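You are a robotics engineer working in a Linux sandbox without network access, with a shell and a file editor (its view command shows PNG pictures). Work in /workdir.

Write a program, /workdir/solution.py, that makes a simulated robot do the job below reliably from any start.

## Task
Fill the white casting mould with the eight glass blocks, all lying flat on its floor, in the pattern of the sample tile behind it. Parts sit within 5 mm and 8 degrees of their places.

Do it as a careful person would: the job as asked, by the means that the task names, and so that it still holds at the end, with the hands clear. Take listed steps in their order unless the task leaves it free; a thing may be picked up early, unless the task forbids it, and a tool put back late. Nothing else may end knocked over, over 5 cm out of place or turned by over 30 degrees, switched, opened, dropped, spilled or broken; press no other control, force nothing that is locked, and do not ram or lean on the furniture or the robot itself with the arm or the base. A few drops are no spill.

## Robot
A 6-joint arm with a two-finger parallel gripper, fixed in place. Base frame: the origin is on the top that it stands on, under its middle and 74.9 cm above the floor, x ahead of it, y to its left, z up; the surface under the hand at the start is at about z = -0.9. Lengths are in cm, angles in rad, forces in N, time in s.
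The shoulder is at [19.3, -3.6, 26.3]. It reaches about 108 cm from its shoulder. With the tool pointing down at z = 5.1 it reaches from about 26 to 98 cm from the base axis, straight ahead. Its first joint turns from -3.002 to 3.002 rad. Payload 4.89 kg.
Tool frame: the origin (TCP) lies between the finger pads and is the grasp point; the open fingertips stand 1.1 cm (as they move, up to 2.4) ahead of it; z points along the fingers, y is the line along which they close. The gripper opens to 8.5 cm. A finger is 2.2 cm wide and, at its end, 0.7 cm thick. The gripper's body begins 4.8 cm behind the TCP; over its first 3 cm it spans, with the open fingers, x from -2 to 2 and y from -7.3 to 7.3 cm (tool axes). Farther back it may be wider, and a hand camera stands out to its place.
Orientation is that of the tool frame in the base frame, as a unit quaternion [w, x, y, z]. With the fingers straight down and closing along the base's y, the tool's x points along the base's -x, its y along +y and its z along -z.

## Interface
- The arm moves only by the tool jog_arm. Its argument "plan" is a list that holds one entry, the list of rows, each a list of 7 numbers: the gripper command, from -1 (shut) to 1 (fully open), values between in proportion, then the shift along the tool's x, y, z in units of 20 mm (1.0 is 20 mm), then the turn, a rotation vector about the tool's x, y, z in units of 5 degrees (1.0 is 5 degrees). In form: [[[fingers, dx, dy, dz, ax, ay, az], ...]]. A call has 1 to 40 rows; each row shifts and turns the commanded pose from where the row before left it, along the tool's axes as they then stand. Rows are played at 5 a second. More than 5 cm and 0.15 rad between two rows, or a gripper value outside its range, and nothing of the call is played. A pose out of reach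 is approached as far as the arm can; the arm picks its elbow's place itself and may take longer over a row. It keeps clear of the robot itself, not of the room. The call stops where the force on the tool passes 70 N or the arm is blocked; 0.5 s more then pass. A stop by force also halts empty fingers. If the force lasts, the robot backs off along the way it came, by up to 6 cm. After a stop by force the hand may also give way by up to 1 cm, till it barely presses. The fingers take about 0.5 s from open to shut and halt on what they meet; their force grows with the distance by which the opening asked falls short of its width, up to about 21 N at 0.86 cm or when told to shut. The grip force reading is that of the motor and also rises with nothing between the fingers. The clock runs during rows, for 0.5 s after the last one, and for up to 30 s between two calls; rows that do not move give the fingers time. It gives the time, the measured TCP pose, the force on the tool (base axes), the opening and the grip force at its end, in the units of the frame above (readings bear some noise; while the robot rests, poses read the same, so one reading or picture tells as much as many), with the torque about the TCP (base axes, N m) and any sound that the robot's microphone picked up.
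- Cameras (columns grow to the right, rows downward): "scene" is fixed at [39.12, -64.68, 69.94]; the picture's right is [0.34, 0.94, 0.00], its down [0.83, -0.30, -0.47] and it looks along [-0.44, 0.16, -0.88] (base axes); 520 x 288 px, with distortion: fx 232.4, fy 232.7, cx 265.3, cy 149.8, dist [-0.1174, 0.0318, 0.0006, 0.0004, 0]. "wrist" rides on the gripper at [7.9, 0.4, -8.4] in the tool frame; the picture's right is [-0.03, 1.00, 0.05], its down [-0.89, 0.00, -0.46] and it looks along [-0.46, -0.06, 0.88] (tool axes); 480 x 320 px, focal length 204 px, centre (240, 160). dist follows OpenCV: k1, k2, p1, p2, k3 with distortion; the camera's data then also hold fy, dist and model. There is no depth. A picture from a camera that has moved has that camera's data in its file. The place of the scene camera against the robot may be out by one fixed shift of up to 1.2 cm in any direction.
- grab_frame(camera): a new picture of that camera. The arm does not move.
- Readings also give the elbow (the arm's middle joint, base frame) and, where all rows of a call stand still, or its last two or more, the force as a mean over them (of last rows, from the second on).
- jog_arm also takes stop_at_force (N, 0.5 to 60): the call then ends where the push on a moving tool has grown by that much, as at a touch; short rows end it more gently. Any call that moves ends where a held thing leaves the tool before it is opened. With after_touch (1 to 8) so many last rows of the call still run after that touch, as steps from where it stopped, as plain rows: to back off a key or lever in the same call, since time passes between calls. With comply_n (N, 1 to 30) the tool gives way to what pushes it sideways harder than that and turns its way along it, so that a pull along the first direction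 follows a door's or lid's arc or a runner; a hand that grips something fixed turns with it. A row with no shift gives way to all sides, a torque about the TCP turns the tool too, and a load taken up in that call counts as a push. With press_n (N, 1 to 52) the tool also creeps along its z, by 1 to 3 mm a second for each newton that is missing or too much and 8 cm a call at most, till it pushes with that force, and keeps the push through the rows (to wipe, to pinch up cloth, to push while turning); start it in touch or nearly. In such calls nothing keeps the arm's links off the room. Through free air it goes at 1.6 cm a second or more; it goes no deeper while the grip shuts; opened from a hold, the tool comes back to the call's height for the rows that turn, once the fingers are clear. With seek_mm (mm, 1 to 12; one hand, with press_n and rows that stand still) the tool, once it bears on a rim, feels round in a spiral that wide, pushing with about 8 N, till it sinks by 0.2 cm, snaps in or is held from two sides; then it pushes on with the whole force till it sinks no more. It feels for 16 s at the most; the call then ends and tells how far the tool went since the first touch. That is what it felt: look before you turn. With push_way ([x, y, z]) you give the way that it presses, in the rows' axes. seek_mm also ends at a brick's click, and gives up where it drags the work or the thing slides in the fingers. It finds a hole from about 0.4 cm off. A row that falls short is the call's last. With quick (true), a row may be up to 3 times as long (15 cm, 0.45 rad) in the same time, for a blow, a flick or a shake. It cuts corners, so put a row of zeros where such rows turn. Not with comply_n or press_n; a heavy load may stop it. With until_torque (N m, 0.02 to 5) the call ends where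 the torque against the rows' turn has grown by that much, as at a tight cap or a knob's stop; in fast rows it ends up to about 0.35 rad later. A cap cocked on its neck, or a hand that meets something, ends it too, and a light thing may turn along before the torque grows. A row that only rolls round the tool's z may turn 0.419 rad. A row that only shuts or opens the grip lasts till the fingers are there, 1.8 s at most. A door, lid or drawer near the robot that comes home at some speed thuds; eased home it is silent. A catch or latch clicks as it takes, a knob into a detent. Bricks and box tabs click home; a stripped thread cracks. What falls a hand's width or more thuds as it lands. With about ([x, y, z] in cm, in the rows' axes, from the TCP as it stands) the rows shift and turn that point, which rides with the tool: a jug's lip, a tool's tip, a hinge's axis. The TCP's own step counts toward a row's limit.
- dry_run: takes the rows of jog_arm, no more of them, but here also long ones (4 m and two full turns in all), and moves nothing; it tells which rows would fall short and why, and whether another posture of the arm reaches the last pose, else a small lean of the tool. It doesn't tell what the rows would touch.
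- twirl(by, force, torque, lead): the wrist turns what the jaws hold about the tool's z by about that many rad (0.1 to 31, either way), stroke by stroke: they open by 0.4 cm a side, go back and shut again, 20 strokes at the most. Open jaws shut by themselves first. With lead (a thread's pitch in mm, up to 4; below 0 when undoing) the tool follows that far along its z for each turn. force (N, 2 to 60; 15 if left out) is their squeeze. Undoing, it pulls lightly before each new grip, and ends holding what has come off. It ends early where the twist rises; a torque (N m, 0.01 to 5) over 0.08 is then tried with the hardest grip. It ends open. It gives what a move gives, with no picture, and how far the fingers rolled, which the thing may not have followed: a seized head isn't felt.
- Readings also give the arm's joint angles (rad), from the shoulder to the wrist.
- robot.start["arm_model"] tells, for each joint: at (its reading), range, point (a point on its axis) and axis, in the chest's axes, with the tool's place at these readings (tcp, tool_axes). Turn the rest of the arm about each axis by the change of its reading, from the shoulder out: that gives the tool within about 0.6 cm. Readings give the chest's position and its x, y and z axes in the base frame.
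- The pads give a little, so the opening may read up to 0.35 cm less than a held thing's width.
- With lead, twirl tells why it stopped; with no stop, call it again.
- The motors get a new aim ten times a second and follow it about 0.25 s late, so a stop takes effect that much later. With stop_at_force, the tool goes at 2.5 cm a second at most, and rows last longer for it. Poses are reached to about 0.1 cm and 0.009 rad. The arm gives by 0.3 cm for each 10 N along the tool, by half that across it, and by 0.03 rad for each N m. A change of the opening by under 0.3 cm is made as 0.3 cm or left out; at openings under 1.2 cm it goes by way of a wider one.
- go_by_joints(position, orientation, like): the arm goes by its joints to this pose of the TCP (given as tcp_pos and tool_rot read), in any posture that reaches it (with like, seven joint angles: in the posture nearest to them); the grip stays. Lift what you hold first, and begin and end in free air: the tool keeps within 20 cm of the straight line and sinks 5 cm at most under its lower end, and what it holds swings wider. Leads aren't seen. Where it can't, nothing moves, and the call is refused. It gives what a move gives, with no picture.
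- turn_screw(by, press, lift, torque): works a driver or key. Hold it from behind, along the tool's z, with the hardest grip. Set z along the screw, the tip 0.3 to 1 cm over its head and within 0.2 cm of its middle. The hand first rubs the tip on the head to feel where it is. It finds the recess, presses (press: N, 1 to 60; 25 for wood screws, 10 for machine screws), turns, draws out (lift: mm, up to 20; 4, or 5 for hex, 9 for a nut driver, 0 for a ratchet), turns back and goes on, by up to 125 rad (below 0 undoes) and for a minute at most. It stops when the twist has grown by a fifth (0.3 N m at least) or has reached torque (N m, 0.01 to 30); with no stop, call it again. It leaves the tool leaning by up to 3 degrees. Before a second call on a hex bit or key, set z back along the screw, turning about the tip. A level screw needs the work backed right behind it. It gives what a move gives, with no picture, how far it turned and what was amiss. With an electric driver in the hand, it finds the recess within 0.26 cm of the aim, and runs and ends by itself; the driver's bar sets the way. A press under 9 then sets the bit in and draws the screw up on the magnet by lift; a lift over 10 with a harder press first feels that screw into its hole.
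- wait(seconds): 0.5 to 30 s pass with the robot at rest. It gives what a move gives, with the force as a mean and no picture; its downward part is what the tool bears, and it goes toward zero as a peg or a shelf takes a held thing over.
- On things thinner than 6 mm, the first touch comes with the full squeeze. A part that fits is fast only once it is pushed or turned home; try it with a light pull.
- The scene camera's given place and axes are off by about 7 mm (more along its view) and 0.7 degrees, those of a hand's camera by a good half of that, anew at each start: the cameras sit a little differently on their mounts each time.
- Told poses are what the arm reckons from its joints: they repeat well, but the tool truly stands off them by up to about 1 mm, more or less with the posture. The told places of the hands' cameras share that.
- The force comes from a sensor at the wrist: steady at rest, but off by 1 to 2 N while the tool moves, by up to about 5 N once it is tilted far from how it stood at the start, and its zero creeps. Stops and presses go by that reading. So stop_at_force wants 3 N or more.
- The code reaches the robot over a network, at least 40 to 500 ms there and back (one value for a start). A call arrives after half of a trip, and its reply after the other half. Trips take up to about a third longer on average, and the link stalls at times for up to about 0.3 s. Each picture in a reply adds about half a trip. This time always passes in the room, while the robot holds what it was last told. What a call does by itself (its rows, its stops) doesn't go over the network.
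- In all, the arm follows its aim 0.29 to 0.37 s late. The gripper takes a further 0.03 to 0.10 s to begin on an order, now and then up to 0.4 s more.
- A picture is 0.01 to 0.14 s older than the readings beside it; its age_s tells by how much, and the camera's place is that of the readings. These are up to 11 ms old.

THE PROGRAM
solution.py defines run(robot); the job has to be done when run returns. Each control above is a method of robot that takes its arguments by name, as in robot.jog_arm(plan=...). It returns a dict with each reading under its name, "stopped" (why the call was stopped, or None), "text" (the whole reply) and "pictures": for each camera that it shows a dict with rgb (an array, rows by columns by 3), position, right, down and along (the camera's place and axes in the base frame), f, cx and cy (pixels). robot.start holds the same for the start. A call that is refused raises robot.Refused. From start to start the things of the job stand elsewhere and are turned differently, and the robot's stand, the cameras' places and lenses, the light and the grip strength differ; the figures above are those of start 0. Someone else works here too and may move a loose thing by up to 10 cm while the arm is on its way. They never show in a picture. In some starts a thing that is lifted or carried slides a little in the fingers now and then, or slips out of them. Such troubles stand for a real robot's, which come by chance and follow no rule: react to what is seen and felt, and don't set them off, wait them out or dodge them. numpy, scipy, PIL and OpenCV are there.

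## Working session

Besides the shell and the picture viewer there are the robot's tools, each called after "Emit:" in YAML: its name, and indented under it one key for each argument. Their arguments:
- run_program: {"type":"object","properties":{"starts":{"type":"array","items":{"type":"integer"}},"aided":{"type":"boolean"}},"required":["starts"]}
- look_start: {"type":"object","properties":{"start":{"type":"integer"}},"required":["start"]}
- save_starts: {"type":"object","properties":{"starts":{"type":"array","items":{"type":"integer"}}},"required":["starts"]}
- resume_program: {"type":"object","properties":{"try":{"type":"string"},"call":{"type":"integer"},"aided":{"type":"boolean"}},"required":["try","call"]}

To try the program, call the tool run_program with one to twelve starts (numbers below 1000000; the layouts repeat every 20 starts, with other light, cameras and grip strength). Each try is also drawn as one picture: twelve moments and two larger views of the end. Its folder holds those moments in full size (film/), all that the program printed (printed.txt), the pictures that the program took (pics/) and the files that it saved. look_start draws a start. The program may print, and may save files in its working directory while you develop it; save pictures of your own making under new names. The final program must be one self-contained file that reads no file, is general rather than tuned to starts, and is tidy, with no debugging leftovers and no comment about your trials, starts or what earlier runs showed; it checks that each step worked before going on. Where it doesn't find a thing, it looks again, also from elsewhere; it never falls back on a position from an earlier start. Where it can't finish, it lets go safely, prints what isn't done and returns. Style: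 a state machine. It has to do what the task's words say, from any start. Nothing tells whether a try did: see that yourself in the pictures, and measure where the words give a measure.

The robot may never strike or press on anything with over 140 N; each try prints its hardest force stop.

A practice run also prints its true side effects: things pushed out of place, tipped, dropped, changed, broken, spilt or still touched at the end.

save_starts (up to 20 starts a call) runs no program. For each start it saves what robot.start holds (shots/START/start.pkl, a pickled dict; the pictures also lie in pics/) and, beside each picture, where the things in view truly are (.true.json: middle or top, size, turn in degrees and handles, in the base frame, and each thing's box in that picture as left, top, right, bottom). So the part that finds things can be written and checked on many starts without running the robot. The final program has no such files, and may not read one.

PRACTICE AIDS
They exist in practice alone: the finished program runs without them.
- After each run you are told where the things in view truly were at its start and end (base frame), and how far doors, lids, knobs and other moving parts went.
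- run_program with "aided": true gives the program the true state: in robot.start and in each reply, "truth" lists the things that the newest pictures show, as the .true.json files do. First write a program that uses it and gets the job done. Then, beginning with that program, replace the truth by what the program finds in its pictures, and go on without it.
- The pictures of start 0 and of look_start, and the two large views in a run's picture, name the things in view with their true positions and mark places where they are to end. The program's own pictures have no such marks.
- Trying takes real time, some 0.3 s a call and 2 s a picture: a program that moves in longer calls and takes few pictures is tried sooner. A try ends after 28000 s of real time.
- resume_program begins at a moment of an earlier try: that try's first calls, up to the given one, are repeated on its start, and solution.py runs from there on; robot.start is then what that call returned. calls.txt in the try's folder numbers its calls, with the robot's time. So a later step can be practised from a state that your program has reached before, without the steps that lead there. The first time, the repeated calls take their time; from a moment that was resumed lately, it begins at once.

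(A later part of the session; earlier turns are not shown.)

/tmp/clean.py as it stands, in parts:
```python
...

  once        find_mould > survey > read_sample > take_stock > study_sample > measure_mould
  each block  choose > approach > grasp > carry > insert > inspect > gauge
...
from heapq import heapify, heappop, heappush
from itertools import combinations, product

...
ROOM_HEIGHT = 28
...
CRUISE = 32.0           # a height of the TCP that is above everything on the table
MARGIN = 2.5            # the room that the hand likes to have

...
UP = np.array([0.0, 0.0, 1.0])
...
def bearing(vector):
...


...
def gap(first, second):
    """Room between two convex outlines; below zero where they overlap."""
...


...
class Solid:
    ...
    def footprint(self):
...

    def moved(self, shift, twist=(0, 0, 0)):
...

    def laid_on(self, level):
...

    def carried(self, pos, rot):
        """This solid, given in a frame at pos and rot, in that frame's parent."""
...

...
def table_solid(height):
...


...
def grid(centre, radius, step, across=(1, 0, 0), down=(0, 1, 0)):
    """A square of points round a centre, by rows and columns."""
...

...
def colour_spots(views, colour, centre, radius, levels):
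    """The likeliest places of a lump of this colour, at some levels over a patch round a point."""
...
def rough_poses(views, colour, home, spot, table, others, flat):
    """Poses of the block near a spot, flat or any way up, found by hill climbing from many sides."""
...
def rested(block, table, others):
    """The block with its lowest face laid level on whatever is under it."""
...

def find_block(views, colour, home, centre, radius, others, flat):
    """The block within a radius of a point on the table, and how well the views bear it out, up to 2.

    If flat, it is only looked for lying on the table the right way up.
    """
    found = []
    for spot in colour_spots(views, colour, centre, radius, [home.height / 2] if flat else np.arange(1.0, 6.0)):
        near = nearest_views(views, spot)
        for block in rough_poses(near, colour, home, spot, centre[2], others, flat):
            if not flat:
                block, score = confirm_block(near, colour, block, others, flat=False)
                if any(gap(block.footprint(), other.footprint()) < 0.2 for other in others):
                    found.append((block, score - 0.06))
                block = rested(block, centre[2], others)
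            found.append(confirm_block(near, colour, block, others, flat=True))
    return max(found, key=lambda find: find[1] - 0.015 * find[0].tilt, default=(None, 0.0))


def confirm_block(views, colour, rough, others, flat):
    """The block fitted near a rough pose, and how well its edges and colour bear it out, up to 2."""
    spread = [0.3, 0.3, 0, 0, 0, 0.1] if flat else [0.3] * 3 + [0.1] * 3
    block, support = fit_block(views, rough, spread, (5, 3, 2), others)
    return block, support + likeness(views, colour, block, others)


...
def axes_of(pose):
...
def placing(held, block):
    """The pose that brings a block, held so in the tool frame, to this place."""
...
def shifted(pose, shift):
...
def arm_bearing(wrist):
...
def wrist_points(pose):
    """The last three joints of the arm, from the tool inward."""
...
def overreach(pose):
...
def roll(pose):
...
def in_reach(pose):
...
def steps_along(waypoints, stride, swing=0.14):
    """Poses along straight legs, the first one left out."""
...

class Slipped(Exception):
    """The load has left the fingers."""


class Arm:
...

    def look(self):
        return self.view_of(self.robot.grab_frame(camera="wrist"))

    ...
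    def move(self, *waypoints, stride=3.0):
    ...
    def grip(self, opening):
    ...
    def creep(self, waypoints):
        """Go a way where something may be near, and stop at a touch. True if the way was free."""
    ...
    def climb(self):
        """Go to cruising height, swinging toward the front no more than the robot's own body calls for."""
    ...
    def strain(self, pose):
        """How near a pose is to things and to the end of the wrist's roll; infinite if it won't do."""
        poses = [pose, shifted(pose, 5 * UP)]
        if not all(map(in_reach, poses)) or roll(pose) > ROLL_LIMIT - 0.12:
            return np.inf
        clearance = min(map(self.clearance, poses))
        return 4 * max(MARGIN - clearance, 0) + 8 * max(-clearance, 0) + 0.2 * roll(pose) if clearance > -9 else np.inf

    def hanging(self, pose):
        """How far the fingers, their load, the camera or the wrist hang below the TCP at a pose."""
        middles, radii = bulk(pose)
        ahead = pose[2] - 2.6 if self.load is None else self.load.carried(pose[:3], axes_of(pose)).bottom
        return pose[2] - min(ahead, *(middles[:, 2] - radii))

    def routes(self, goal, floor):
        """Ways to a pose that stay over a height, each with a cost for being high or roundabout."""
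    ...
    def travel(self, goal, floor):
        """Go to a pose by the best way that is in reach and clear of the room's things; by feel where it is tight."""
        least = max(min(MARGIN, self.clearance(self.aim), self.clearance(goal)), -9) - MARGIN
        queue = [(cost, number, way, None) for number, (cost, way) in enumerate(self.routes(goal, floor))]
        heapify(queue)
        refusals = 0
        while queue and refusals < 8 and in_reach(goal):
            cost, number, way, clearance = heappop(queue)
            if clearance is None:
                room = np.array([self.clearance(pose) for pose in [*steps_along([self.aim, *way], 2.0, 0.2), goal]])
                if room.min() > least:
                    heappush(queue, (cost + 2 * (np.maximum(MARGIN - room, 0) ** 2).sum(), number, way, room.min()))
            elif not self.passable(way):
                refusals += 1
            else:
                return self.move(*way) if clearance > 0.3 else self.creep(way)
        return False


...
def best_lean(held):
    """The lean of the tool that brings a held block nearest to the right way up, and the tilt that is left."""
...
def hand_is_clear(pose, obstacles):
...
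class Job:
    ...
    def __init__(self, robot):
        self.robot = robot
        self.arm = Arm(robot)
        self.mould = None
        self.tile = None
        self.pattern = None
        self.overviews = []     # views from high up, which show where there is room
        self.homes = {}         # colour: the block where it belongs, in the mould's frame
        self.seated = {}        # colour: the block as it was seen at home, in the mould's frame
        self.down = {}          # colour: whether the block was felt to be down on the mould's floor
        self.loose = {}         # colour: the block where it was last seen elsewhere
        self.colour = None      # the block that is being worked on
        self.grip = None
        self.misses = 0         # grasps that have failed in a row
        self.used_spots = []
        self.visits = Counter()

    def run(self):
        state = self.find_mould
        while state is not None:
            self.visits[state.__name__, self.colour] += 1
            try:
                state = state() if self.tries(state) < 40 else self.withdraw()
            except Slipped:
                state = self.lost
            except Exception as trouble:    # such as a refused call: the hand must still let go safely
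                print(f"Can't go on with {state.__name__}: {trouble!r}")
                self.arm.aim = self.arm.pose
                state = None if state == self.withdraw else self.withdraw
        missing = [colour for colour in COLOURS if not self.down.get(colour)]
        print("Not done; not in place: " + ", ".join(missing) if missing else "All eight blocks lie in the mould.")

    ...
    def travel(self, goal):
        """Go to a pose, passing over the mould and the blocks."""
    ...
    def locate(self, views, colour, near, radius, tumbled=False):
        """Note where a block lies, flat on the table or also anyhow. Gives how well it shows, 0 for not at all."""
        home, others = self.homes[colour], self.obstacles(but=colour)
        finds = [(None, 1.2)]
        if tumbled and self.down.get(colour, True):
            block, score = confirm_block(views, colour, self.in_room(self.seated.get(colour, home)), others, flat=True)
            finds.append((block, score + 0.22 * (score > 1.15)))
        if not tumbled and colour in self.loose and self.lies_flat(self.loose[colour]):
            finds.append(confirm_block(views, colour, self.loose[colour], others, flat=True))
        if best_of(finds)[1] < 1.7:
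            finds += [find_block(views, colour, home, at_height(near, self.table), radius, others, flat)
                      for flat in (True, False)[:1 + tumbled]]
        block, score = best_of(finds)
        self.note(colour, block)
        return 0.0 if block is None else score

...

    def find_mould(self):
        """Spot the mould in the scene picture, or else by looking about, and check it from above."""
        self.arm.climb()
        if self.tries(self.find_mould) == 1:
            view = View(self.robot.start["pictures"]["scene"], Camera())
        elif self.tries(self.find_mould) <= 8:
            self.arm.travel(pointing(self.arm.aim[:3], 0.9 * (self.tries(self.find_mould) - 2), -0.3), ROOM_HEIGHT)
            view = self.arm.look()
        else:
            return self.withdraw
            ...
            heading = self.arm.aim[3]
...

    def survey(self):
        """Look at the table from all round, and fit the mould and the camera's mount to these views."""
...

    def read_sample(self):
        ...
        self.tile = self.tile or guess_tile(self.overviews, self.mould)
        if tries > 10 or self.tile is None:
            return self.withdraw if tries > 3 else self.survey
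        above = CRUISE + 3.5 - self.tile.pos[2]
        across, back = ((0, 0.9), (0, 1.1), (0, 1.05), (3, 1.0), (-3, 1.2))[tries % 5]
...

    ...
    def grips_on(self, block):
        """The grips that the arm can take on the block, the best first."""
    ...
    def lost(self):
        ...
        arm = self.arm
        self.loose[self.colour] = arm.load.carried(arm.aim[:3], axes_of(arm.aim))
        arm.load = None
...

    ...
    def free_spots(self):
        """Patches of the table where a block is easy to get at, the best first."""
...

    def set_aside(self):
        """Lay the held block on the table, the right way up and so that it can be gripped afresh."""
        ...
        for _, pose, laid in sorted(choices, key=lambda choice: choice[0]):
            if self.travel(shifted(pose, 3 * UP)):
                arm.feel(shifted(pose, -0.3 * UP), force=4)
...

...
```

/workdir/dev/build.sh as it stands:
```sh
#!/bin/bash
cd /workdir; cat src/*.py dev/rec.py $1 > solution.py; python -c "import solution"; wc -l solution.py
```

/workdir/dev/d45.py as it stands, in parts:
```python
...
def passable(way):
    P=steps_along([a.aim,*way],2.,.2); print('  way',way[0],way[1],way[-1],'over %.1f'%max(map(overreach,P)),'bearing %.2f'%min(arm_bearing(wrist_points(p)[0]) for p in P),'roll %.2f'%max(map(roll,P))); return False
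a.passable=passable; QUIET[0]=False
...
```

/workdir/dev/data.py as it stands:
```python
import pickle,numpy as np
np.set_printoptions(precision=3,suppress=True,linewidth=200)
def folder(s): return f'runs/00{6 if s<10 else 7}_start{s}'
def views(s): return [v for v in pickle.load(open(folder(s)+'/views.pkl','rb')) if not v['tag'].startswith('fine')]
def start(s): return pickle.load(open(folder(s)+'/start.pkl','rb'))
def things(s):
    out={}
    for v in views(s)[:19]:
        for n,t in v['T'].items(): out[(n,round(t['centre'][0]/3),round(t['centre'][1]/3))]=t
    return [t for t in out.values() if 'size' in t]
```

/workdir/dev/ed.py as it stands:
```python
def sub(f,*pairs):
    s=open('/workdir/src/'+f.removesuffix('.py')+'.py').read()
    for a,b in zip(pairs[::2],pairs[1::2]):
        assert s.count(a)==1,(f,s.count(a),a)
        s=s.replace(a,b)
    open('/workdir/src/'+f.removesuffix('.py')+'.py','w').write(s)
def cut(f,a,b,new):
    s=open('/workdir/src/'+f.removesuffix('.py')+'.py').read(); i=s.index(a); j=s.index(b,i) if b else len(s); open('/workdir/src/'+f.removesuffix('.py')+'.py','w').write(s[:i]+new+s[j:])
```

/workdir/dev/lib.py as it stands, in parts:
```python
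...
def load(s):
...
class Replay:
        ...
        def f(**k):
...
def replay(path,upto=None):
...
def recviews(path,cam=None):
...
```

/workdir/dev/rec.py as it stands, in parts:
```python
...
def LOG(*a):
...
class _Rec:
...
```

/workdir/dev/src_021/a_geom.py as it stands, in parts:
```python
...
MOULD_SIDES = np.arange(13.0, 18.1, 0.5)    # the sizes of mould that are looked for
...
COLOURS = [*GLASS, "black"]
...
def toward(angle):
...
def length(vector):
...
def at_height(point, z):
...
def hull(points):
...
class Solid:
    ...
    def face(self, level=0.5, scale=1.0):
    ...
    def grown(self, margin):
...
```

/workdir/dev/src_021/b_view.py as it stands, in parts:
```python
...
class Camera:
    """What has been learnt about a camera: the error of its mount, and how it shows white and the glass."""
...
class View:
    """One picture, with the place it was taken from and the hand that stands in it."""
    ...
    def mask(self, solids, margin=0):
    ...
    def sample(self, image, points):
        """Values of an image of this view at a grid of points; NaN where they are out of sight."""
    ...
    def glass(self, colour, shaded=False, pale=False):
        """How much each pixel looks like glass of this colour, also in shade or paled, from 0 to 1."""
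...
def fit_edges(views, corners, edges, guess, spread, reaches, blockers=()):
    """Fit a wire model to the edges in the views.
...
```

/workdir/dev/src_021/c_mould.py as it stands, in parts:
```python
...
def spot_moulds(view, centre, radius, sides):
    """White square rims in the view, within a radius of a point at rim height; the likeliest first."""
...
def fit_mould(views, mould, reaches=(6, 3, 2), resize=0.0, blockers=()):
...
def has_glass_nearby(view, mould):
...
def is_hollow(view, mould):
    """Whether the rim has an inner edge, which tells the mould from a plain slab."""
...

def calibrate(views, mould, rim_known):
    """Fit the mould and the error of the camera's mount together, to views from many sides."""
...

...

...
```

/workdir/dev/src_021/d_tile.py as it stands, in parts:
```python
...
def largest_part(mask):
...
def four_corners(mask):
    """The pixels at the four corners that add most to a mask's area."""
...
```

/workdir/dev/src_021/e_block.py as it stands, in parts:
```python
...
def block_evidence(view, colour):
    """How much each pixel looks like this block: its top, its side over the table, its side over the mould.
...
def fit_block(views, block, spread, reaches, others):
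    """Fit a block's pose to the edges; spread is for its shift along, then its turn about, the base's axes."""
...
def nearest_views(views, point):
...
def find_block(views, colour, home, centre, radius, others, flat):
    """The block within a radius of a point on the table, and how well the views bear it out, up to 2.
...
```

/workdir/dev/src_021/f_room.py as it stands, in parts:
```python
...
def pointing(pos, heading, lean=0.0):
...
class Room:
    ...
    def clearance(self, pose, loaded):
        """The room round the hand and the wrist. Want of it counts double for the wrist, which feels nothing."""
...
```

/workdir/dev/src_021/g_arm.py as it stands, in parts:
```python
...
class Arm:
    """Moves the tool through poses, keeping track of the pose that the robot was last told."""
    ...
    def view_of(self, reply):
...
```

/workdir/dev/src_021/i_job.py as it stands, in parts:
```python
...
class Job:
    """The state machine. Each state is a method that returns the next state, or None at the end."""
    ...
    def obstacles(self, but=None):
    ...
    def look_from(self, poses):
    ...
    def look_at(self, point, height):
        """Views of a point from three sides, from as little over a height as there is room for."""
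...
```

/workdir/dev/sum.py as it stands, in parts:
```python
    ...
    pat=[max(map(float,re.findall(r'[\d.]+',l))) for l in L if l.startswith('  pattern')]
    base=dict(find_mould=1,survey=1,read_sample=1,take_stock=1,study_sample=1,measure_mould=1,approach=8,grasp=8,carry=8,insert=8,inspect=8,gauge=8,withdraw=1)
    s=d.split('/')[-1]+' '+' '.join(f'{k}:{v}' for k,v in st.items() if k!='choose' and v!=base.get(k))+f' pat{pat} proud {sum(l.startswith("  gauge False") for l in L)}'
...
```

Emit:
save_starts:
  starts: [61,62,63,64,66,67,68,69,70,71,72,73,74,75,76,77,78,79,80,85]

```text
shots/61: start.pkl, pics/000_scene.true.json, pics/000_wrist.true.json
shots/62: start.pkl, pics/000_scene.true.json, pics/000_wrist.true.json
shots/63: start.pkl, pics/000_scene.true.json, pics/000_wrist.true.json
shots/64: start.pkl, pics/000_scene.true.json, pics/000_wrist.true.json
shots/66: start.pkl, pics/000_scene.true.json, pics/000_wrist.true.json
shots/67: start.pkl, pics/000_scene.true.json, pics/000_wrist.true.json
shots/68: start.pkl, pics/000_scene.true.json, pics/000_wrist.true.json
shots/69: start.pkl, pics/000_scene.true.json, pics/000_wrist.true.json
shots/70: start.pkl, pics/000_scene.true.json, pics/000_wrist.true.json
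shots/71: start.pkl, pics/000_scene.true.json, pics/000_wrist.true.json
shots/72: start.pkl, pics/000_scene.true.json, pics/000_wrist.true.json
shots/73: start.pkl, pics/000_scene.true.json, pics/000_wrist.true.json
shots/74: start.pkl, pics/000_scene.true.json, pics/000_wrist.true.json
shots/75: start.pkl, pics/000_scene.true.json, pics/000_wrist.true.json
shots/76: start.pkl, pics/000_scene.true.json, pics/000_wrist.true.json
shots/77: start.pkl, pics/000_scene.true.json, pics/000_wrist.true.json
shots/78: start.pkl, pics/000_scene.true.json, pics/000_wrist.true.json
shots/79: start.pkl, pics/000_scene.true.json, pics/000_wrist.true.json
shots/80: start.pkl, pics/000_scene.true.json, pics/000_wrist.true.json
shots/85: start.pkl, pics/000_scene.true.json, pics/000_wrist.true.json
```

```bash
cd /workdir && cat > dev/probe.py <<'EOF'


# ======== probe: close views of the pucks
def _choose(self):
    T = {}
    for n, k, o in _Rec.calls:
        for t in o.get('truth', []) if n == 'grab_frame' else []: T[t['name']] = t
    for name, t in T.items():
        if 'puck' in name and name.split()[0] in COLOURS and length(np.array(t['centre']) - self.mould.pos) < 62:
            p = np.array(t['centre'])
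            n = len(_Rec.calls); self.look_at(p, 13); m = len(_Rec.calls)
            poses = sorted((pointing(at_height(p, self.table + 7), h) for h in np.arange(0, 6.2, .8)), key=self.arm.strain)
            self.look_from([q for q in poses[:2] if self.arm.clearance(q) > 1.5])
            LOG('  PUCK', name.split()[0], *map(float, p), n, m, len(_Rec.calls))
    return self.withdraw
Job.choose = _choose
EOF
dev/build.sh dev/probe.py
```

```text
1871 solution.py
```

Emit:
run_program:
  starts: [63,66,72,71]
  aided: true

```text
start 63: the program ran to its end; ended at 84 s after 57 calls; force stops 0; side effects: none; picture: runs/025_start63/film.png
truly, at the start (base frame, cm): casting mould middle [67.6, -18.4, 0.9], turned -28.0 degrees; blue glass block middle [42.7, -4.0, 0.8], turned 10.0 degrees; teal glass block middle [89.5, -17.0, 0.8], turned 102.0 degrees; green glass block middle [56.1, -26.4, 0.8], turned -46.0 degrees; orange glass block middle [96.2, -27.7, 0.8], turned -75.0 degrees; yellow glass block middle [54.8, -4.9, 0.8], turned -3.0 degrees; purple glass block middle [78.9, -36.9, 0.8], turned -81.0 degrees; red glass block middle [81.3, -21.5, 0.8], turned -85.0 degrees; black glass block middle [50.1, 5.3, 0.8], turned -150.0 degrees; clay pot middle [32.9, 7.6, 2.0], turned -39.0 degrees; blue glass puck middle [38.3, 24.2, 0.4], turned -38.0 degrees; support bar middle [26.3, 19.0, 0.2], turned 66.0 degrees; pen pot middle [61.7, 31.4, 4.1], turned -177.0 degrees; sample board middle [77.9, 1.3, 8.8], turned -18.0 degrees; support bar middle [21.6, 23.9, 0.2], turned 55.0 degrees
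truly, at the end (base frame, cm): casting mould middle [67.6, -18.4, 0.9], turned -28.0 degrees; blue glass block middle [42.7, -4.0, 0.8], turned 10.0 degrees; teal glass block middle [89.5, -17.0, 0.8], turned 102.0 degrees; green glass block middle [56.1, -26.4, 0.8], turned -46.0 degrees; orange glass block middle [96.2, -27.7, 0.8], turned -75.0 degrees; yellow glass block middle [54.8, -4.9, 0.8], turned -3.0 degrees; purple glass block middle [78.9, -36.9, 0.8], turned -81.0 degrees; red glass block middle [81.3, -21.5, 0.8], turned -85.0 degrees; black glass block middle [50.1, 5.3, 0.8], turned -150.0 degrees; sample board middle [77.9, 1.3, 8.8], turned -18.0 degrees; kitchen roll middle [87.6, -51.9, 11.1], turned -111.0 degrees
Not done; not in place: red, orange, yellow, green, teal, blue, purple, black

start 66: the program ran to its end; ended at 106 s after 66 calls; force stops 0; side effects: none; picture: runs/025_start66/film.png
truly, at the start (base frame, cm): casting mould middle [25.6, -63.8, 0.8], turned -94.0 degrees; blue glass block middle [39.0, -36.6, 0.7], turned -66.0 degrees; teal glass block middle [42.0, -82.3, 0.7], turned 98.0 degrees; green glass block middle [9.8, -52.1, 0.7], turned -84.0 degrees; orange glass block middle [36.6, -92.1, 0.7], turned 39.0 degrees; yellow glass block middle [28.0, -47.3, 0.7], turned -119.0 degrees; purple glass block middle [12.4, -69.0, 0.7], turned -51.0 degrees; red glass block middle [29.4, -80.2, 0.7], turned -102.0 degrees; black glass block middle [38.3, -49.9, 0.7], turned 163.0 degrees; clay pot middle [25.7, -22.1, 1.9], turned -52.0 degrees; blue glass puck middle [35.3, -21.0, 0.5], turned -98.0 degrees; sample board middle [50.0, -63.6, 8.5], turned -76.0 degrees; pen pot middle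 [56.4, -31.9, 4.3], turned 68.0 degrees
truly, at the end (base frame, cm): casting mould middle [25.6, -63.8, 0.8], turned -94.0 degrees; blue glass block middle [39.0, -36.6, 0.7], turned -66.0 degrees; teal glass block middle [42.0, -82.3, 0.7], turned 98.0 degrees; green glass block middle [9.8, -52.1, 0.7], turned -84.0 degrees; orange glass block middle [36.6, -92.1, 0.7], turned 39.0 degrees; yellow glass block middle [28.0, -47.3, 0.7], turned -119.0 degrees; purple glass block middle [12.4, -69.0, 0.7], turned -51.0 degrees; red glass block middle [29.4, -80.2, 0.7], turned -102.0 degrees; black glass block middle [38.3, -49.9, 0.7], turned 163.0 degrees; clay pot middle [25.7, -22.1, 1.9], turned -52.0 degrees; blue glass puck middle [35.3, -21.0, 0.5], turned -98.0 degrees; support bar middle [32.7, -9.1, 0.3], turned -6.0 degrees; support bar middle [31.9, -1.5, 0.3], turned -2.0 degrees; pen pot middle [56.4, -31.9, 4.3], turned 68.0 degrees
Not done; not in place: red, orange, yellow, green, teal, blue, purple, black

start 72: the program ran to its end; ended at 79 s after 60 calls; force stops 0; side effects: none; picture: runs/025_start72/film.png
truly, at the start (base frame, cm): casting mould middle [60.6, -20.6, 0.8], turned -25.0 degrees; blue glass block middle [41.1, 1.1, 0.7], turned 85.0 degrees; teal glass block middle [80.3, -15.9, 0.7], turned 142.0 degrees; green glass block middle [46.7, -15.8, 0.7], turned -69.0 degrees; orange glass block middle [92.4, -21.2, 0.7], turned -141.0 degrees; yellow glass block middle [65.0, -0.3, 0.7], turned 8.0 degrees; purple glass block middle [65.8, -36.0, 0.7], turned -110.0 degrees; red glass block middle [75.2, -24.7, 0.7], turned -39.0 degrees; black glass block middle [66.4, 11.6, 0.7], turned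 -130.0 degrees; pen pot middle [55.9, 31.5, 4.3], turned 137.0 degrees; powder stock jar middle [43.1, 23.9, 5.4], turned -36.0 degrees; sample board middle [82.3, 5.2, 8.1], turned -72.0 degrees
truly, at the end (base frame, cm): casting mould middle [60.6, -20.6, 0.8], turned -25.0 degrees; blue glass block middle [41.1, 1.1, 0.7], turned 85.0 degrees; teal glass block middle [80.3, -15.9, 0.7], turned 142.0 degrees; green glass block middle [46.7, -15.8, 0.7], turned -69.0 degrees; orange glass block middle [92.4, -21.2, 0.7], turned -141.0 degrees; yellow glass block middle [65.0, -0.3, 0.7], turned 8.0 degrees; purple glass block middle [65.8, -36.0, 0.7], turned -110.0 degrees; red glass block middle [75.2, -24.7, 0.7], turned -39.0 degrees; black glass block middle [66.4, 11.6, 0.7], turned -130.0 degrees; powder stock jar middle [82.1, -45.6, 5.4], turned 134.0 degrees; sample board middle [82.3, 5.2, 8.1], turned -72.0 degrees
Not done; not in place: red, orange, yellow, green, teal, blue, purple, black

start 71: the program ran to its end; ended at 95 s after 60 calls; force stops 0; side effects: none; picture: runs/025_start71/film.png
truly, at the start (base frame, cm): casting mould middle [23.5, -64.5, 1.0], turned -102.0 degrees; blue glass block middle [31.9, -39.5, 0.9], turned -52.0 degrees; teal glass block middle [30.4, -80.5, 0.9], turned 54.0 degrees; green glass block middle [17.7, -48.0, 0.9], turned -106.0 degrees; orange glass block middle [37.6, -93.8, 0.9], turned -58.0 degrees; yellow glass block middle [42.1, -59.2, 0.9], turned -70.0 degrees; purple glass block middle [21.4, -82.8, 0.9], turned -130.0 degrees; red glass block middle [36.7, -68.7, 0.9], turned 127.0 degrees; black glass block middle [45.6, -44.5, 0.9], turned 143.0 degrees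; kitchen roll middle [1.6, -68.9, 11.4], turned 124.0 degrees; clay pot middle [26.6, -19.6, 2.4], turned -106.0 degrees
truly, at the end (base frame, cm): casting mould middle [23.5, -64.5, 1.0], turned -102.0 degrees; blue glass block middle [31.9, -39.5, 0.9], turned -52.0 degrees; teal glass block middle [30.4, -80.5, 0.9], turned 54.0 degrees; green glass block middle [17.7, -48.0, 0.9], turned -106.0 degrees; orange glass block middle [37.6, -93.8, 0.9], turned -58.0 degrees; yellow glass block middle [42.1, -59.2, 0.9], turned -70.0 degrees; purple glass block middle [21.4, -82.8, 0.9], turned -130.0 degrees; red glass block middle [36.7, -68.7, 0.9], turned 127.0 degrees; black glass block middle [45.6, -44.5, 0.9], turned 143.0 degrees; kitchen roll middle [1.6, -68.9, 11.4], turned 124.0 degrees; small spray bottle trigger middle [49.0, -84.8, 17.1], turned to -0.0 degrees (shut 0.0, open 20.0); small spray bottle middle [46.3, -83.7, 10.6], turned 157.0 degrees; sample board middle [54.8, -63.6, 7.9], turned -65.0 degrees
truly, parts that move: small spray bottle trigger turns from 0 (shut) to 20 (open) degrees: -0 at the start, -0 to -0 on the way, -0 at the end
Not done; not in place: red, orange, yellow, green, teal, blue, purple, black
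```

```bash
cd /workdir && python dev/final.py | tail -1; grep PUCK runs/025*/log.txt; cat > dev/t_round.py <<'EOF'
from lib import *
import re
CIRCLE = np.array([toward(angle) for angle in np.arange(10) * np.pi / 5])
def roundness(views, block, others):
    pairs = (np.arange(10)[:, None] + [0, 1]) % 10
    x, support = fit_edges(views, lambda x: x[:3] + x[3] * CIRCLE, lambda x, view: (pairs, np.ones(10, bool)),
                           [*at_height(block.pos, block.bottom + block.height), 2.0], [0.5] * 4, (5, 3, 2), others)
    return support
def tips(views,colour,block):
    c=block.face(0.5*np.sign(block.rot[2,2]),0.82)
    E=[v.sample(np.maximum(block_evidence(v,colour)[0],v.glass(colour,shaded=True)),c[None])[0] for v in views]
    return np.nanmean(E,0)
def oval(views,colour,block):
    out=[]
    for v in views:
        m=(np.maximum(block_evidence(v,colour)[0],v.glass(colour,shaded=True))>.5)&v.mask([block.grown(1.0)])
        if m.sum()<30: continue
        h=hull(np.argwhere(largest_part(m))).astype(np.float32); M=cv2.moments(h.reshape(-1,1,2))
        q=h[:]
        out.append(cv2.contourArea(four_corners(largest_part(m)).astype(np.float32))/M['m00'])
    return np.array(out)
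def feats(views,colour,b,others):
    views=nearest_views(views,b.pos)
    sup=fit_block(views,b,[.01]*6,(),others)[1]
    return sup,roundness(views,b,others),np.nanmin(tips(views,colour,b)),oval(views,colour,b).mean()
if sys.argv[1]=='puck':
  for name in ('025_start63','025_start66','025_start71','025_start72'):
    P=[l.split() for l in open(f'runs/{name}/log.txt') if 'PUCK' in l]
    if not P: continue
    j=replay(name,int(P[0][5])); V=recviews(name,j.arm.camera)
    for p in P:
        c=p[1]; pos=np.array(p[2:5],float); n,m,e=map(int,p[5:])
        for views in [j.overviews,[V[i] for i in V if n<=i<m]]+[[V[i]] for i in V if m<=i<e]:
            for flat in (True,False)[:1+(len(views)>1)]:
                if not views: continue
                b,s=find_block(views,c,j.homes[c],at_height(pos,j.table),2,[],flat)
                if b: print(name,c,len(views),flat,'%.2f tilt %3.0f'%(s,np.degrees(b.tilt)),np.array(feats(views,c,b,[])))
else:
    R=[]; orig=Job.locate
    def locate(s,views,colour,near,radius,tumbled=False):
        sc=orig(s,views,colour,near,radius,tumbled)
        if sc and colour in s.loose and length(s.loose[colour].pos-s.mould.pos)>11:
            b=s.loose[colour]; f=feats(views,colour,b,s.obstacles(but=colour)); R.append((len(views),sc,*f))
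            if f[1]>f[0] or f[2]<.4 or f[3]<.75: print(name,colour,len(views),'%.2f tilt %3.0f'%(sc,np.degrees(b.tilt)),np.array(f))
        return sc
    Job.locate=locate
    for name in sys.argv[1:]: replay(name)
    R=np.array(R)
    for m in (R[:,0]==1,R[:,0]==3,R[:,0]>3):
        if m.any(): print(m.sum(),np.nanpercentile(R[m,1:],[0,10,50],axis=0).T.ravel())
EOF
(python -W ignore dev/t_round.py puck > /tmp/a.txt 2>&1; python -W ignore dev/t_round.py 022_start110 >> /tmp/a.txt 2>&1) &  python -W ignore dev/t_round.py 022_start106 020_start50 020_start60 020_start54 > /tmp/b.txt 2>&1; wait; cat /tmp/a.txt /tmp/b.txt | grep -v "^All\|^Not"
```

```text
1797 lines
runs/025_start66/log.txt:  PUCK blue 35.30 -21.00 0.50 56 65 65
025_start66 blue 9 True 1.08 tilt   0 [0.36 0.99 0.   0.65]
025_start66 blue 9 False 1.09 tilt   0 [0.38 0.99 0.   0.65]
025_start66 blue 3 True 0.98 tilt   0 [0.35 0.97 0.   0.64]
025_start66 blue 3 False 1.18 tilt  90 [0.43 0.97 0.   0.64]
022_start110 blue 9 1.67 tilt   0 [0.79 1.   0.   0.65]
022_start110 black 1 1.95 tilt   0 [0.98 0.52 1.   0.69]
022_start110 blue 1 1.59 tilt   0 [0.65 0.98 0.   0.63]
022_start110 blue 1 1.51 tilt   0 [0.6  0.86 0.   0.6 ]
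022_start110 blue 1 1.71 tilt   0 [0.89 0.71 0.18 0.74]
12 [1.51 1.6  1.87 0.6  0.67 0.94 0.52 0.56 0.62 0.   0.02 1.   0.6  0.63 0.8 ]
3 [1.72 1.73 1.78 0.81 0.83 0.91 0.69 0.7  0.75 0.78 0.81 0.92 0.77 0.77 0.79]
8 [1.67 1.77 1.9  0.79 0.85 0.98 0.64 0.65 0.81 0.   0.47 0.88 0.65 0.73 0.78]
022_start106 purple 1 1.59 tilt   0 [0.68 0.87 1.   0.84]
022_start106 purple 1 1.82 tilt   0 [0.99 0.48 0.   0.85]
020_start60 green 9 1.65 tilt   0 [0.79 0.85 0.78 0.81]
020_start60 red 1 1.29 tilt   0 [0.44 0.43 0.   0.74]
020_start60 black 1 1.92 tilt   0 [0.95 0.69 1.   0.67]
020_start60 green 1 1.82 tilt   0 [0.93 0.56 0.   0.82]
020_start54 black 1 1.77 tilt   0 [0.85 0.54 0.   0.79]
40 [1.29 1.76 1.91 0.44 0.85 0.99 0.39 0.43 0.54 0.   0.58 1.   0.67 0.79 0.83]
9 [1.69 1.77 1.8  0.85 0.88 0.92 0.5  0.51 0.57 0.67 0.67 0.88 0.77 0.8  0.84]
32 [1.65 1.69 1.83 0.78 0.81 0.95 0.57 0.64 0.76 0.53 0.67 0.88 0.75 0.77 0.79]
```

```bash
cd /workdir/dev && cat > e_tmp.py <<'EOF'
from ed import *
cut('e_block', 'def find_block(', 'def confirm_block', '''def is_round(views, block, others):
    """Whether a disc fits the edges better than the block does: then it is some other piece of glass."""
    circle = np.array([toward(angle) for angle in np.arange(10) * np.pi / 5])
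    edges = (np.arange(10)[:, None] + [0, 1]) % 10, np.ones(10, bool)
    guess = [*at_height(block.pos, block.bottom + block.height), 0.53 * block.side]
    _, support = fit_edges(views, lambda x: x[:3] + x[3] * circle, lambda *_: edges, guess, [0.5] * 4, (5, 3, 2), others)
    return support > max(0.8, fit_block(views, block, np.zeros(6), (), others)[1] + 0.12)


def find_block(views, colour, home, centre, radius, others, flat):
    """The block within a radius of a point on the table, and how well the views bear it out, up to 2.

    If flat, it is only looked for lying on the table the right way up.
    """
    def merit(find):
        return find[1] - 0.015 * find[0].tilt - 0.005 * max(length(find[0].pos - centre) - 15, 0)

    found = []
    for spot in colour_spots(views, colour, centre, radius, [home.height / 2] if flat else np.arange(1.0, 6.0)):
        near, fits = nearest_views(views, spot), []
        for block in rough_poses(near, colour, home, spot, centre[2], others, flat):
            if not flat:
                block, score = confirm_block(near, colour, block, others, flat=False)
                if any(gap(block.footprint(), other.footprint()) < 0.2 for other in others):
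                    fits.append((block, score - 0.06))
                block = rested(block, centre[2], others)
            fits.append(confirm_block(near, colour, block, others, flat=True))
        if fits and not is_round(near, max(fits, key=merit)[0], others):
            found += fits
    return max(found, key=merit, default=(None, 0.0))


''')
sub('i_job', '''            finds.append(confirm_block(views, colour, self.loose[colour], others, flat=True))
''', '''            block, score = confirm_block(views, colour, self.loose[colour], others, flat=True)
            finds.append((block, 0.0 if is_round(views, block, others) else score))
''')

# ---- choosing ways and patches, with fallbacks
sub('g_arm', '''class Slipped(Exception):''', '''def cheapest_first(options, extra):
    """From pairs of a cost and an option, the options in order of that cost plus an extra that is slow to find."""
    queue = [(cost, number, option, False) for number, (cost, option) in enumerate(options)]
    heapify(queue)
    while queue and np.isfinite(queue[0][0]):
        cost, number, option, complete = heappop(queue)
        if complete:
            yield option
        else:
            heappush(queue, (cost + extra(option), number, option, True))


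class Slipped(Exception):''')
cut('g_arm', '        queue = [(cost, number, way, None)', None, '''
        def room_along(way):
            poses = [*steps_along([self.aim, *way], 2.0, 0.2), goal]
            return np.array([self.clearance(pose) if overreach(pose) < 1.5 else -np.inf for pose in poses])

        def tightness(way):
            room = room_along(way)
            return 2 * (np.maximum(MARGIN - room, 0) ** 2).sum() if room.min() > least else np.inf

        for way in islice(cheapest_first(self.routes(goal, floor), tightness), 8 * in_reach(goal)):
            if self.passable(way):
                return self.move(*way) if room_along(way).min() > 0.3 else self.creep(way)
        return False
''')
sub('a_geom', 'from itertools import combinations, product', 'from itertools import combinations, islice, product')
sub('g_arm', '''        """How near a pose is to things and to the end of the wrist's roll; infinite if it won't do."""''',
 '''        """How near a pose is to things, to the robot's back and to the end of its roll; infinite if it won't do."""''',
'''        return 4 * max(MARGIN - clearance, 0) + 8 * max(-clearance, 0) + 0.2 * roll(pose) if clearance > -9 else np.inf
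''', '''        if clearance < -9:
            return np.inf
        backward = max(abs(arm_bearing(wrist_points(pose)[0])) - 1.85, 0)
        return 4 * max(MARGIN - clearance, 0) + 8 * max(-clearance, 0) + 12 * backward + 0.2 * roll(pose)
''')
cut('i_job', '    def set_aside(self):', '            if self.travel(shifted(pose, 3 * UP)):', '''    def aside_poses(self, lean):
        """Poses that lay the held block on a free patch of the table, each with a cost for being awkward."""
        arm = self.arm
        for (rank, spot), swing in product(enumerate(self.free_spots()), np.arange(8) * np.pi / 4):
            laid = arm.load_at(np.r_[0, 0, 0, arm.aim[3] + swing, lean])
            pose = placing(arm.load, laid.moved(spot - at_height(laid.pos, laid.bottom)))
            if hand_is_clear(pose, [table_solid(self.table), *self.obstacles()]):
                yield 0.7 * rank + 0.3 * abs(pose[3] - arm.aim[3]) + arm.strain(pose), pose

    def set_aside(self):
        """Lay the held block on the table, the right way up and so that it can be gripped afresh."""
        arm = self.arm
        lean, tilt = best_lean(arm.load)

        def onward(pose):
            return min((grip.cost for grip in self.grips_on(arm.load_at(pose).laid_on(self.table))), default=50)

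        for pose in cheapest_first(self.aside_poses(lean), onward):
            LOG("  aside", pose, tilt)
            laid = arm.load_at(pose).laid_on(self.table) if tilt < 0.1 else arm.load_at(pose)
''')
sub('g_arm', '''    def look(self):
''', '''    def load_at(self, pose):
        return self.load.carried(pose[:3], axes_of(pose))

    def look(self):
''', '''self.load.carried(pose[:3], axes_of(pose)).bottom''', '''self.load_at(pose).bottom''')
sub('i_job', '''arm.load.carried(arm.aim[:3], axes_of(arm.aim))''', '''arm.load_at(arm.aim)''')
EOF
python e_tmp.py; cd ..; python dev/final.py /tmp/clean.py; sed -i 's/; return False$/; return min(arm_bearing(wrist_points(p)[0]) for p in P)>-2/' dev/d45.py; python dev/d45.py 2>&1 | cut -c1-230 | tail -n +18 | head -8; cat dev/t_loc.py; ls dev/loc_*; cat dev/t_block.py | head -30
```

```text
unused in mould_edges : view
unused in mould_edges : x
unused in outline_edges : view
unused in outline_edges : x
long 790 121 _, support = fit_edges(views, lambda x: x[:3] + x[3] * circle, lambda 
1832 lines
[(array([ 39.79, -96.49,   1.98,  -4.25,   0.  ,   0.87]), np.float64(13.1)), (array([ 39.72, -97.04,   2.  ,  -3.95,  -0.  ,   0.7 ]), np.float64(15.3)), (array([ 39.44, -96.73,   1.98,  -3.95,  -0.  ,   0.87]), np.float64(16.0))
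  aside [ 22.88 -79.08   1.98   0.46  -0.     0.87] 0.00
  aside [ 21.95 -78.45   1.98   1.24  -0.     0.87] 0.00
  aside [ 16.48 -47.1    1.98  -1.11  -0.     0.87] 0.00
  way [ 39.79 -96.49  15.92  -4.25   0.     0.87] [ 28.13 -71.79  15.92  -4.25   0.     0.87] [ 16.48 -47.1    4.98  -1.11  -0.     0.87] over -3.0 bearing -1.79 roll 2.83
  aside [ 17.1  -46.17   1.98  -0.33   0.     0.87] 0.00
  way [ 21.36 -80.01   9.52  -0.63  -0.    -0.  ] [ 19.23 -63.09   9.52  -0.48  -0.     0.44] [ 17.1  -46.17   4.98  -0.33   0.     0.87] over -9.8 bearing -1.55 roll 0.97
  aside [ 11.1  -48.17   1.98  -0.33   0.     0.87] 0.00
from lib import *
for name in sys.argv[1:]:
  ok=0; t0=time.time()
  for n,c,j,T in loccalls(name):
    col=c['args'][0]
    s=j.locate(c['views'],*c['args']); b=j.loose.get(col) if s else None
    if s and col in j.seated: b=j.in_room(j.seated[col])
    if b is not None and T and length(bboxc(b)-T['centre'])<.6 and abs(np.degrees(b.tilt)-T['tilt'])<8: ok+=1; continue
    if c["args"][3] or not T or T["tilt"]<5: print(name,n,'#%d'%c['i'],col,len(c['views']),c['args'][3],'old %.2f new %.2f'%(c['score'],s),b and (bboxc(b),round(np.degrees(b.tilt))),T and (T['centre'],T['tilt']))
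  print(name,ok,'ok',round(time.time()-t0))
dev/loc_015_start22.pkl
dev/loc_015_start23.pkl
dev/loc_015_start28.pkl
dev/loc_015_start29.pkl
from lib import *
E=[];E2=[];ims=[];lab=[]
for s in range(int(sys.argv[1]),20,int(sys.argv[2])):
    V,m=load(s); H=block_homes(TRUEPAT,m); t0=time.time()
    S=V[2:17:2]; m0=m.moved(at_height(np.array(V[0].T['casting mould']['centre'])-m.pos,0))
    for c in COLOURS:
        b,sup=find_block(S,c,H[c],at_height(m.pos,m.bottom),45,[],True)
        if b is None: print('none survey',s,c); continue
        T=V[16].T[c+' glass block']
        e=[*(bboxc(b)-T['centre'])[:2],wrap(np.degrees(b.yaw)-T['yaw'],360),sup]; E.append(e)
        if length(np.array(e[:2]))>.3 or abs(e[2])>4 or sup<1.4: print('survey',s,c,np.array(e))
    t1=time.time()
    for v in V[-6:]:
      for c in COLOURS:
        T=v.T[c+' glass block']; tb=replace(H[c],pos=np.array(T['centre']),rot=turn(np.radians(T['yaw'])*UP))
        if not v.covers(v.project(tb.corners()),2).all() or (v.mask([tb])&v.mask(v.hand)).any() or length(v.eye-tb.pos)>28: continue
        b,sup=find_block([v],c,H[c],at_height(tb.pos+[1,1,0],m.bottom),10,[],True)
        if b is None: print('none',s,c); continue
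        e=[*(bboxc(b)-T['centre'])[:2],wrap(np.degrees(b.yaw)-T['yaw'],360),sup]; E2.append(e)
        if length(np.array(e[:2]))>.22 or abs(e[2])>2 or sup<1.4: print('close',s,c,np.array(e)); ims.append(draw(v,[b],3,crop=300)); lab.append(f'{s} {c} {sup:.2f}')
print(t1-t0)
for e in (E,E2): print(len(e),np.percentile(np.abs(e),[1,50,95],axis=0))
if ims: mont(ims[:24],6,'v/a.png',1,lab)
```

```bash
cd /workdir && cat > dev/t_find.py <<'EOF'
from lib import *
import json,re
TM={}
def starts():
    for d in sorted(glob.glob('shots/*'),key=lambda d:int(d.split('/')[1])):
        s=int(d.split('/')[1])
        for f in glob.glob(d+'/pics/*.true.json'):
            D=json.load(open(f)); D=D if isinstance(D,list) else D.get('things',D)
            for t in D:
                if t['name']=='casting mould': TM[s%20]=np.array(t['centre'])
        yield s,pickle.load(open(d+'/start.pkl','rb'))
    for n in ('022_start104','022_start106','022_start110','020_start60','020_start65'): yield int(n.split('start')[1]),Replay(n).start
if __name__=='__main__':
  for s,st in starts():
    p=np.array(st['tcp_pos']); m=TM[s%20]; out=[]
    class R: start=st
    a=Arm(R)
    for v in (View(st['pictures']['scene'],Camera()),a.view_of(st)):
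        S=spot_moulds(v,at_height(p,2.),50,MOULD_SIDES[2::3])[:8]; o=[]
        for k,x in enumerate(S):
            f,sup=fit_mould([v],x,(3,2,1.5),resize=1.)
            o.append((length((x.pos-m)[:2])<6,k,sup,has_glass_nearby(v,x)))
        t=[q for q in o if q[0]]; w=[q[2] for q in o if not q[0] and q[3]]
        out.append(('#%d %.2f%s'%(t[0][1],t[0][2],'' if t[0][3] else ' noglass') if t else '--')+' vs %.2f'%max(w,default=0))
    bad=not out[0].startswith('#0') or float(out[0].split()[1])<float(out[0].split()[-1])+.15 or 'nog' in out[0]
    if bad: print(s,'%.0f'%length((p-m)[:2]),' | '.join(out))
EOF
python dev/t_find.py
```

```text
2 32 #0 1.00 vs 1.00 | #0 1.00 vs 0.00
6 32 #0 1.00 vs 0.89 | #0 1.00 vs 0.53
7 30 #0 1.00 vs 0.88 | -- vs 0.33
16 22 #0 1.00 vs 0.92 | #0 1.00 vs 0.50
43 35 #0 1.00 vs 0.86 | #0 1.00 vs 0.00
46 31 #0 1.00 vs 0.89 | #0 1.00 vs 0.50
48 19 #0 0.89 vs 0.76 | #0 1.00 vs 0.84
63 34 #0 1.00 vs 0.98 | #0 1.00 vs 0.00
67 73 -- vs 0.90 | -- vs 0.58
104 43 #2 1.00 vs 0.87 | -- vs 0.00
```

```bash
cd /workdir/dev && cat > e_tmp.py <<'EOF'
from ed import *
sub('e_block', '''    _, support = fit_edges(views, lambda x: x[:3] + x[3] * circle, lambda *_: edges, guess, [0.5] * 4, (5, 3, 2), others)
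''', '''    _, support = fit_edges(views, lambda x: x[:3] + x[3] * circle, lambda x, view: edges, guess, [0.5] * 4,
                           (5, 3, 2), others)
''')
sub('c_mould', '''def calibrate(''', '''def mould_leads(views):
    """The places round the robot where the views seem to show the mould, the likeliest first."""
    leads = []
    for view in views:
        for rank, spot in enumerate(spot_moulds(view, 2.0 * UP, 85, MOULD_SIDES[2::3])[:10]):
            mould, support = fit_mould([view], spot, (3, 2, 1.5), resize=1.0)
            if support > 0.6 and has_glass_nearby(view, mould):
                leads.append((mould.pos, support + 0.3 * is_hollow(view, mould) - 0.02 * rank))
    return [place for place, _ in sorted(leads, key=lambda lead: -lead[1])]


def calibrate(''')
EOF
python e_tmp.py; cd ..; cat > dev/t_find2.py <<'EOF'
from t_find import *
for n,(s,st) in enumerate(starts()):
    if n%2!=int(sys.argv[1]): continue
    p=np.array(st['tcp_pos']); m=TM[s%20]; out=[]
    class R: start=st
    a=Arm(R); t0=time.time(); L=[]
    for w,v in enumerate((View(st['pictures']['scene'],Camera()),a.view_of(st))):
        for k,x in enumerate(spot_moulds(v,2.*UP,85,MOULD_SIDES[2::3])[:10]):
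            f,sup=fit_mould([v],x,(3,2,1.5),resize=1.)
            if sup>.6 and has_glass_nearby(v,f): h=is_hollow(v,f); L.append((sup+.3*h-.02*k,length((x.pos-m)[:2])<6,'sw'[w],k,sup,h,f.pos[:2].round(),f.side))
    L.sort(key=lambda l:-l[0]); t=max([l[0] for l in L if l[1]],default=0); f=max([l[0] for l in L if not l[1]],default=0)
    if t<f+.15 or not any(l[1] and l[2]=='s' for l in L): print(s,p.round(),'%.1fs'%(time.time()-t0),' | '.join('%.2f %d %s#%d %.2f %d %s %.1f'%l for l in L[:3]))
EOF
python dev/t_find2.py 0 > /tmp/a.txt 2>&1 & python dev/t_find2.py 1 > /tmp/b.txt 2>&1; wait; cat /tmp/a.txt /tmp/b.txt
```

```text
6 [ 30. -32.  32.] 2.3s 1.30 1 s#0 1.00 1 [ 25. -64.] 16.0 | 1.30 1 w#0 1.00 1 [ 25. -64.] 16.0 | 1.17 0 s#1 0.89 1 [33. 19.] 16.0
16 [ 36. -26.  26.] 2.4s 1.30 1 s#0 1.00 1 [ 39. -47.] 14.5 | 1.30 1 w#0 1.00 1 [ 39. -48.] 14.6 | 1.22 0 s#1 0.94 1 [23. 26.] 14.6
7 [ 48. -43.  28.] 2.2s 1.30 1 s#0 1.00 1 [ 21. -57.] 13.8 | 1.16 0 s#1 0.88 1 [28. 18.] 16.2 | 1.01 0 s#7 0.85 1 [56.  4.] 13.9
67 [61.  3. 35.] 2.2s 1.30 1 s#0 1.00 1 [ 22. -58.] 13.9 | 1.16 0 s#2 0.90 1 [28. 16.] 16.4 | 0.99 0 s#1 0.71 1 [ 63. -18.] 15.0
```

```bash
cd /workdir/dev && cat > e_tmp.py <<'EOF'
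from ed import *
cut('i_job', '    def find_mould(self):', '    def survey(self):', '''    def look_about(self):
        """Look for the mould: in the first pictures, and then from one place after another round the robot."""
        arm, tries = self.arm, self.tries(self.look_about)
        if tries > len(LOOKOUTS) + 1:
            return self.withdraw
        if tries == 1:
            views = [View(self.robot.start["pictures"]["scene"], Camera()), arm.view_of(self.robot.start)]
            arm.climb()
        else:
            heading = LOOKOUTS[tries - 2]
            arm.travel(pointing(at_height(46 * toward(heading), CRUISE), heading), ROOM_HEIGHT)
            views = [arm.look()]
        self.leads = mould_leads(views)[:3]
        return self.find_mould

    def find_mould(self):
        """See from above whether the mould is at the next place where it seemed to be."""
        if not self.leads:
            return self.look_about
        arm, place = self.arm, self.leads.pop(0)
        for heading in (arm.aim[3], bearing(place)):
            if not arm.travel(pointing(at_height(place, CRUISE) + 2 * toward(heading), heading), ROOM_HEIGHT):
                continue
            view = arm.look()
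            for rough in spot_moulds(view, at_height(place, 2.0), 14, MOULD_SIDES)[:2]:
                mould, support = fit_mould([view], rough, (4, 2.5, 2), resize=1.0)
                if support > 0.8 and is_hollow(view, mould):
                    self.mould = mould
                    arm.camera.white = np.nanmedian(view.sample(view.rgb, grid(mould.pos, 4, 0.5)), (0, 1))
                    return self.survey
        return self.find_mould

''')
sub('i_job', '''        state = self.find_mould
''', '''        state = self.look_about
''', '''        self.mould = None
''', '''        self.leads = []         # places where the mould may be
        self.mould = None
''', '''        if tries > 10 or self.tile is None:
            return self.withdraw if tries > 3 else self.survey
''', '''        if tries > 12:
            return self.withdraw
        if self.tile is None:
            return self.find_mould
''')
sub('a_geom', '''  once        find_mould >''', '''  once        look_about > find_mould >''', '''MARGIN = 2.5  ''', '''LOOKOUTS = (0, -0.7, -1.4, -1.05, -0.35, 0.35, 1.05, 1.4)   # bearings from which to look for the mould
MARGIN = 2.5  ''')
EOF
python e_tmp.py; cd ..; python dev/final.py /tmp/clean.py | tail -n +5; sed -i 's/base=dict(find_mould=1/base=dict(look_about=1,find_mould=1/' dev/sum.py
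(SRC=/workdir/dev/src_021 python dev/t_loc.py 015_start22 015_start23 015_start28 015_start29 > /tmp/a.txt 2>&1) & python dev/t_loc.py 015_start22 015_start23 015_start28 015_start29 > /tmp/b.txt 2>&1; wait; diff /tmp/a.txt /tmp/b.txt | cut -c1-200; python dev/t_block.py 0 1 | tail -8
```

```text
1856 lines
5,6c5,6
< 015_start22 172 ok 95
< 015_start23 93 ok 52
---
> 015_start22 172 ok 101
> 015_start23 93 ok 62
8,9c8,9
< 015_start28 158 ok 147
< 015_start29 113 ok 52
---
> 015_start28 158 ok 154
> 015_start29 113 ok 54
close 17 black [0.19 0.18 0.48 1.87]
4.818349123001099
160 [[0.   0.   0.01 1.49]
 [0.04 0.05 0.41 1.83]
 [0.12 0.14 1.35 1.93]]
101 [[0.   0.   0.02 1.59]
 [0.04 0.04 0.37 1.89]
 [0.12 0.12 1.55 1.95]]
```

```bash
cd /workdir && dev/build.sh && cp -r src dev/src_026
```

```text
1914 solution.py
```

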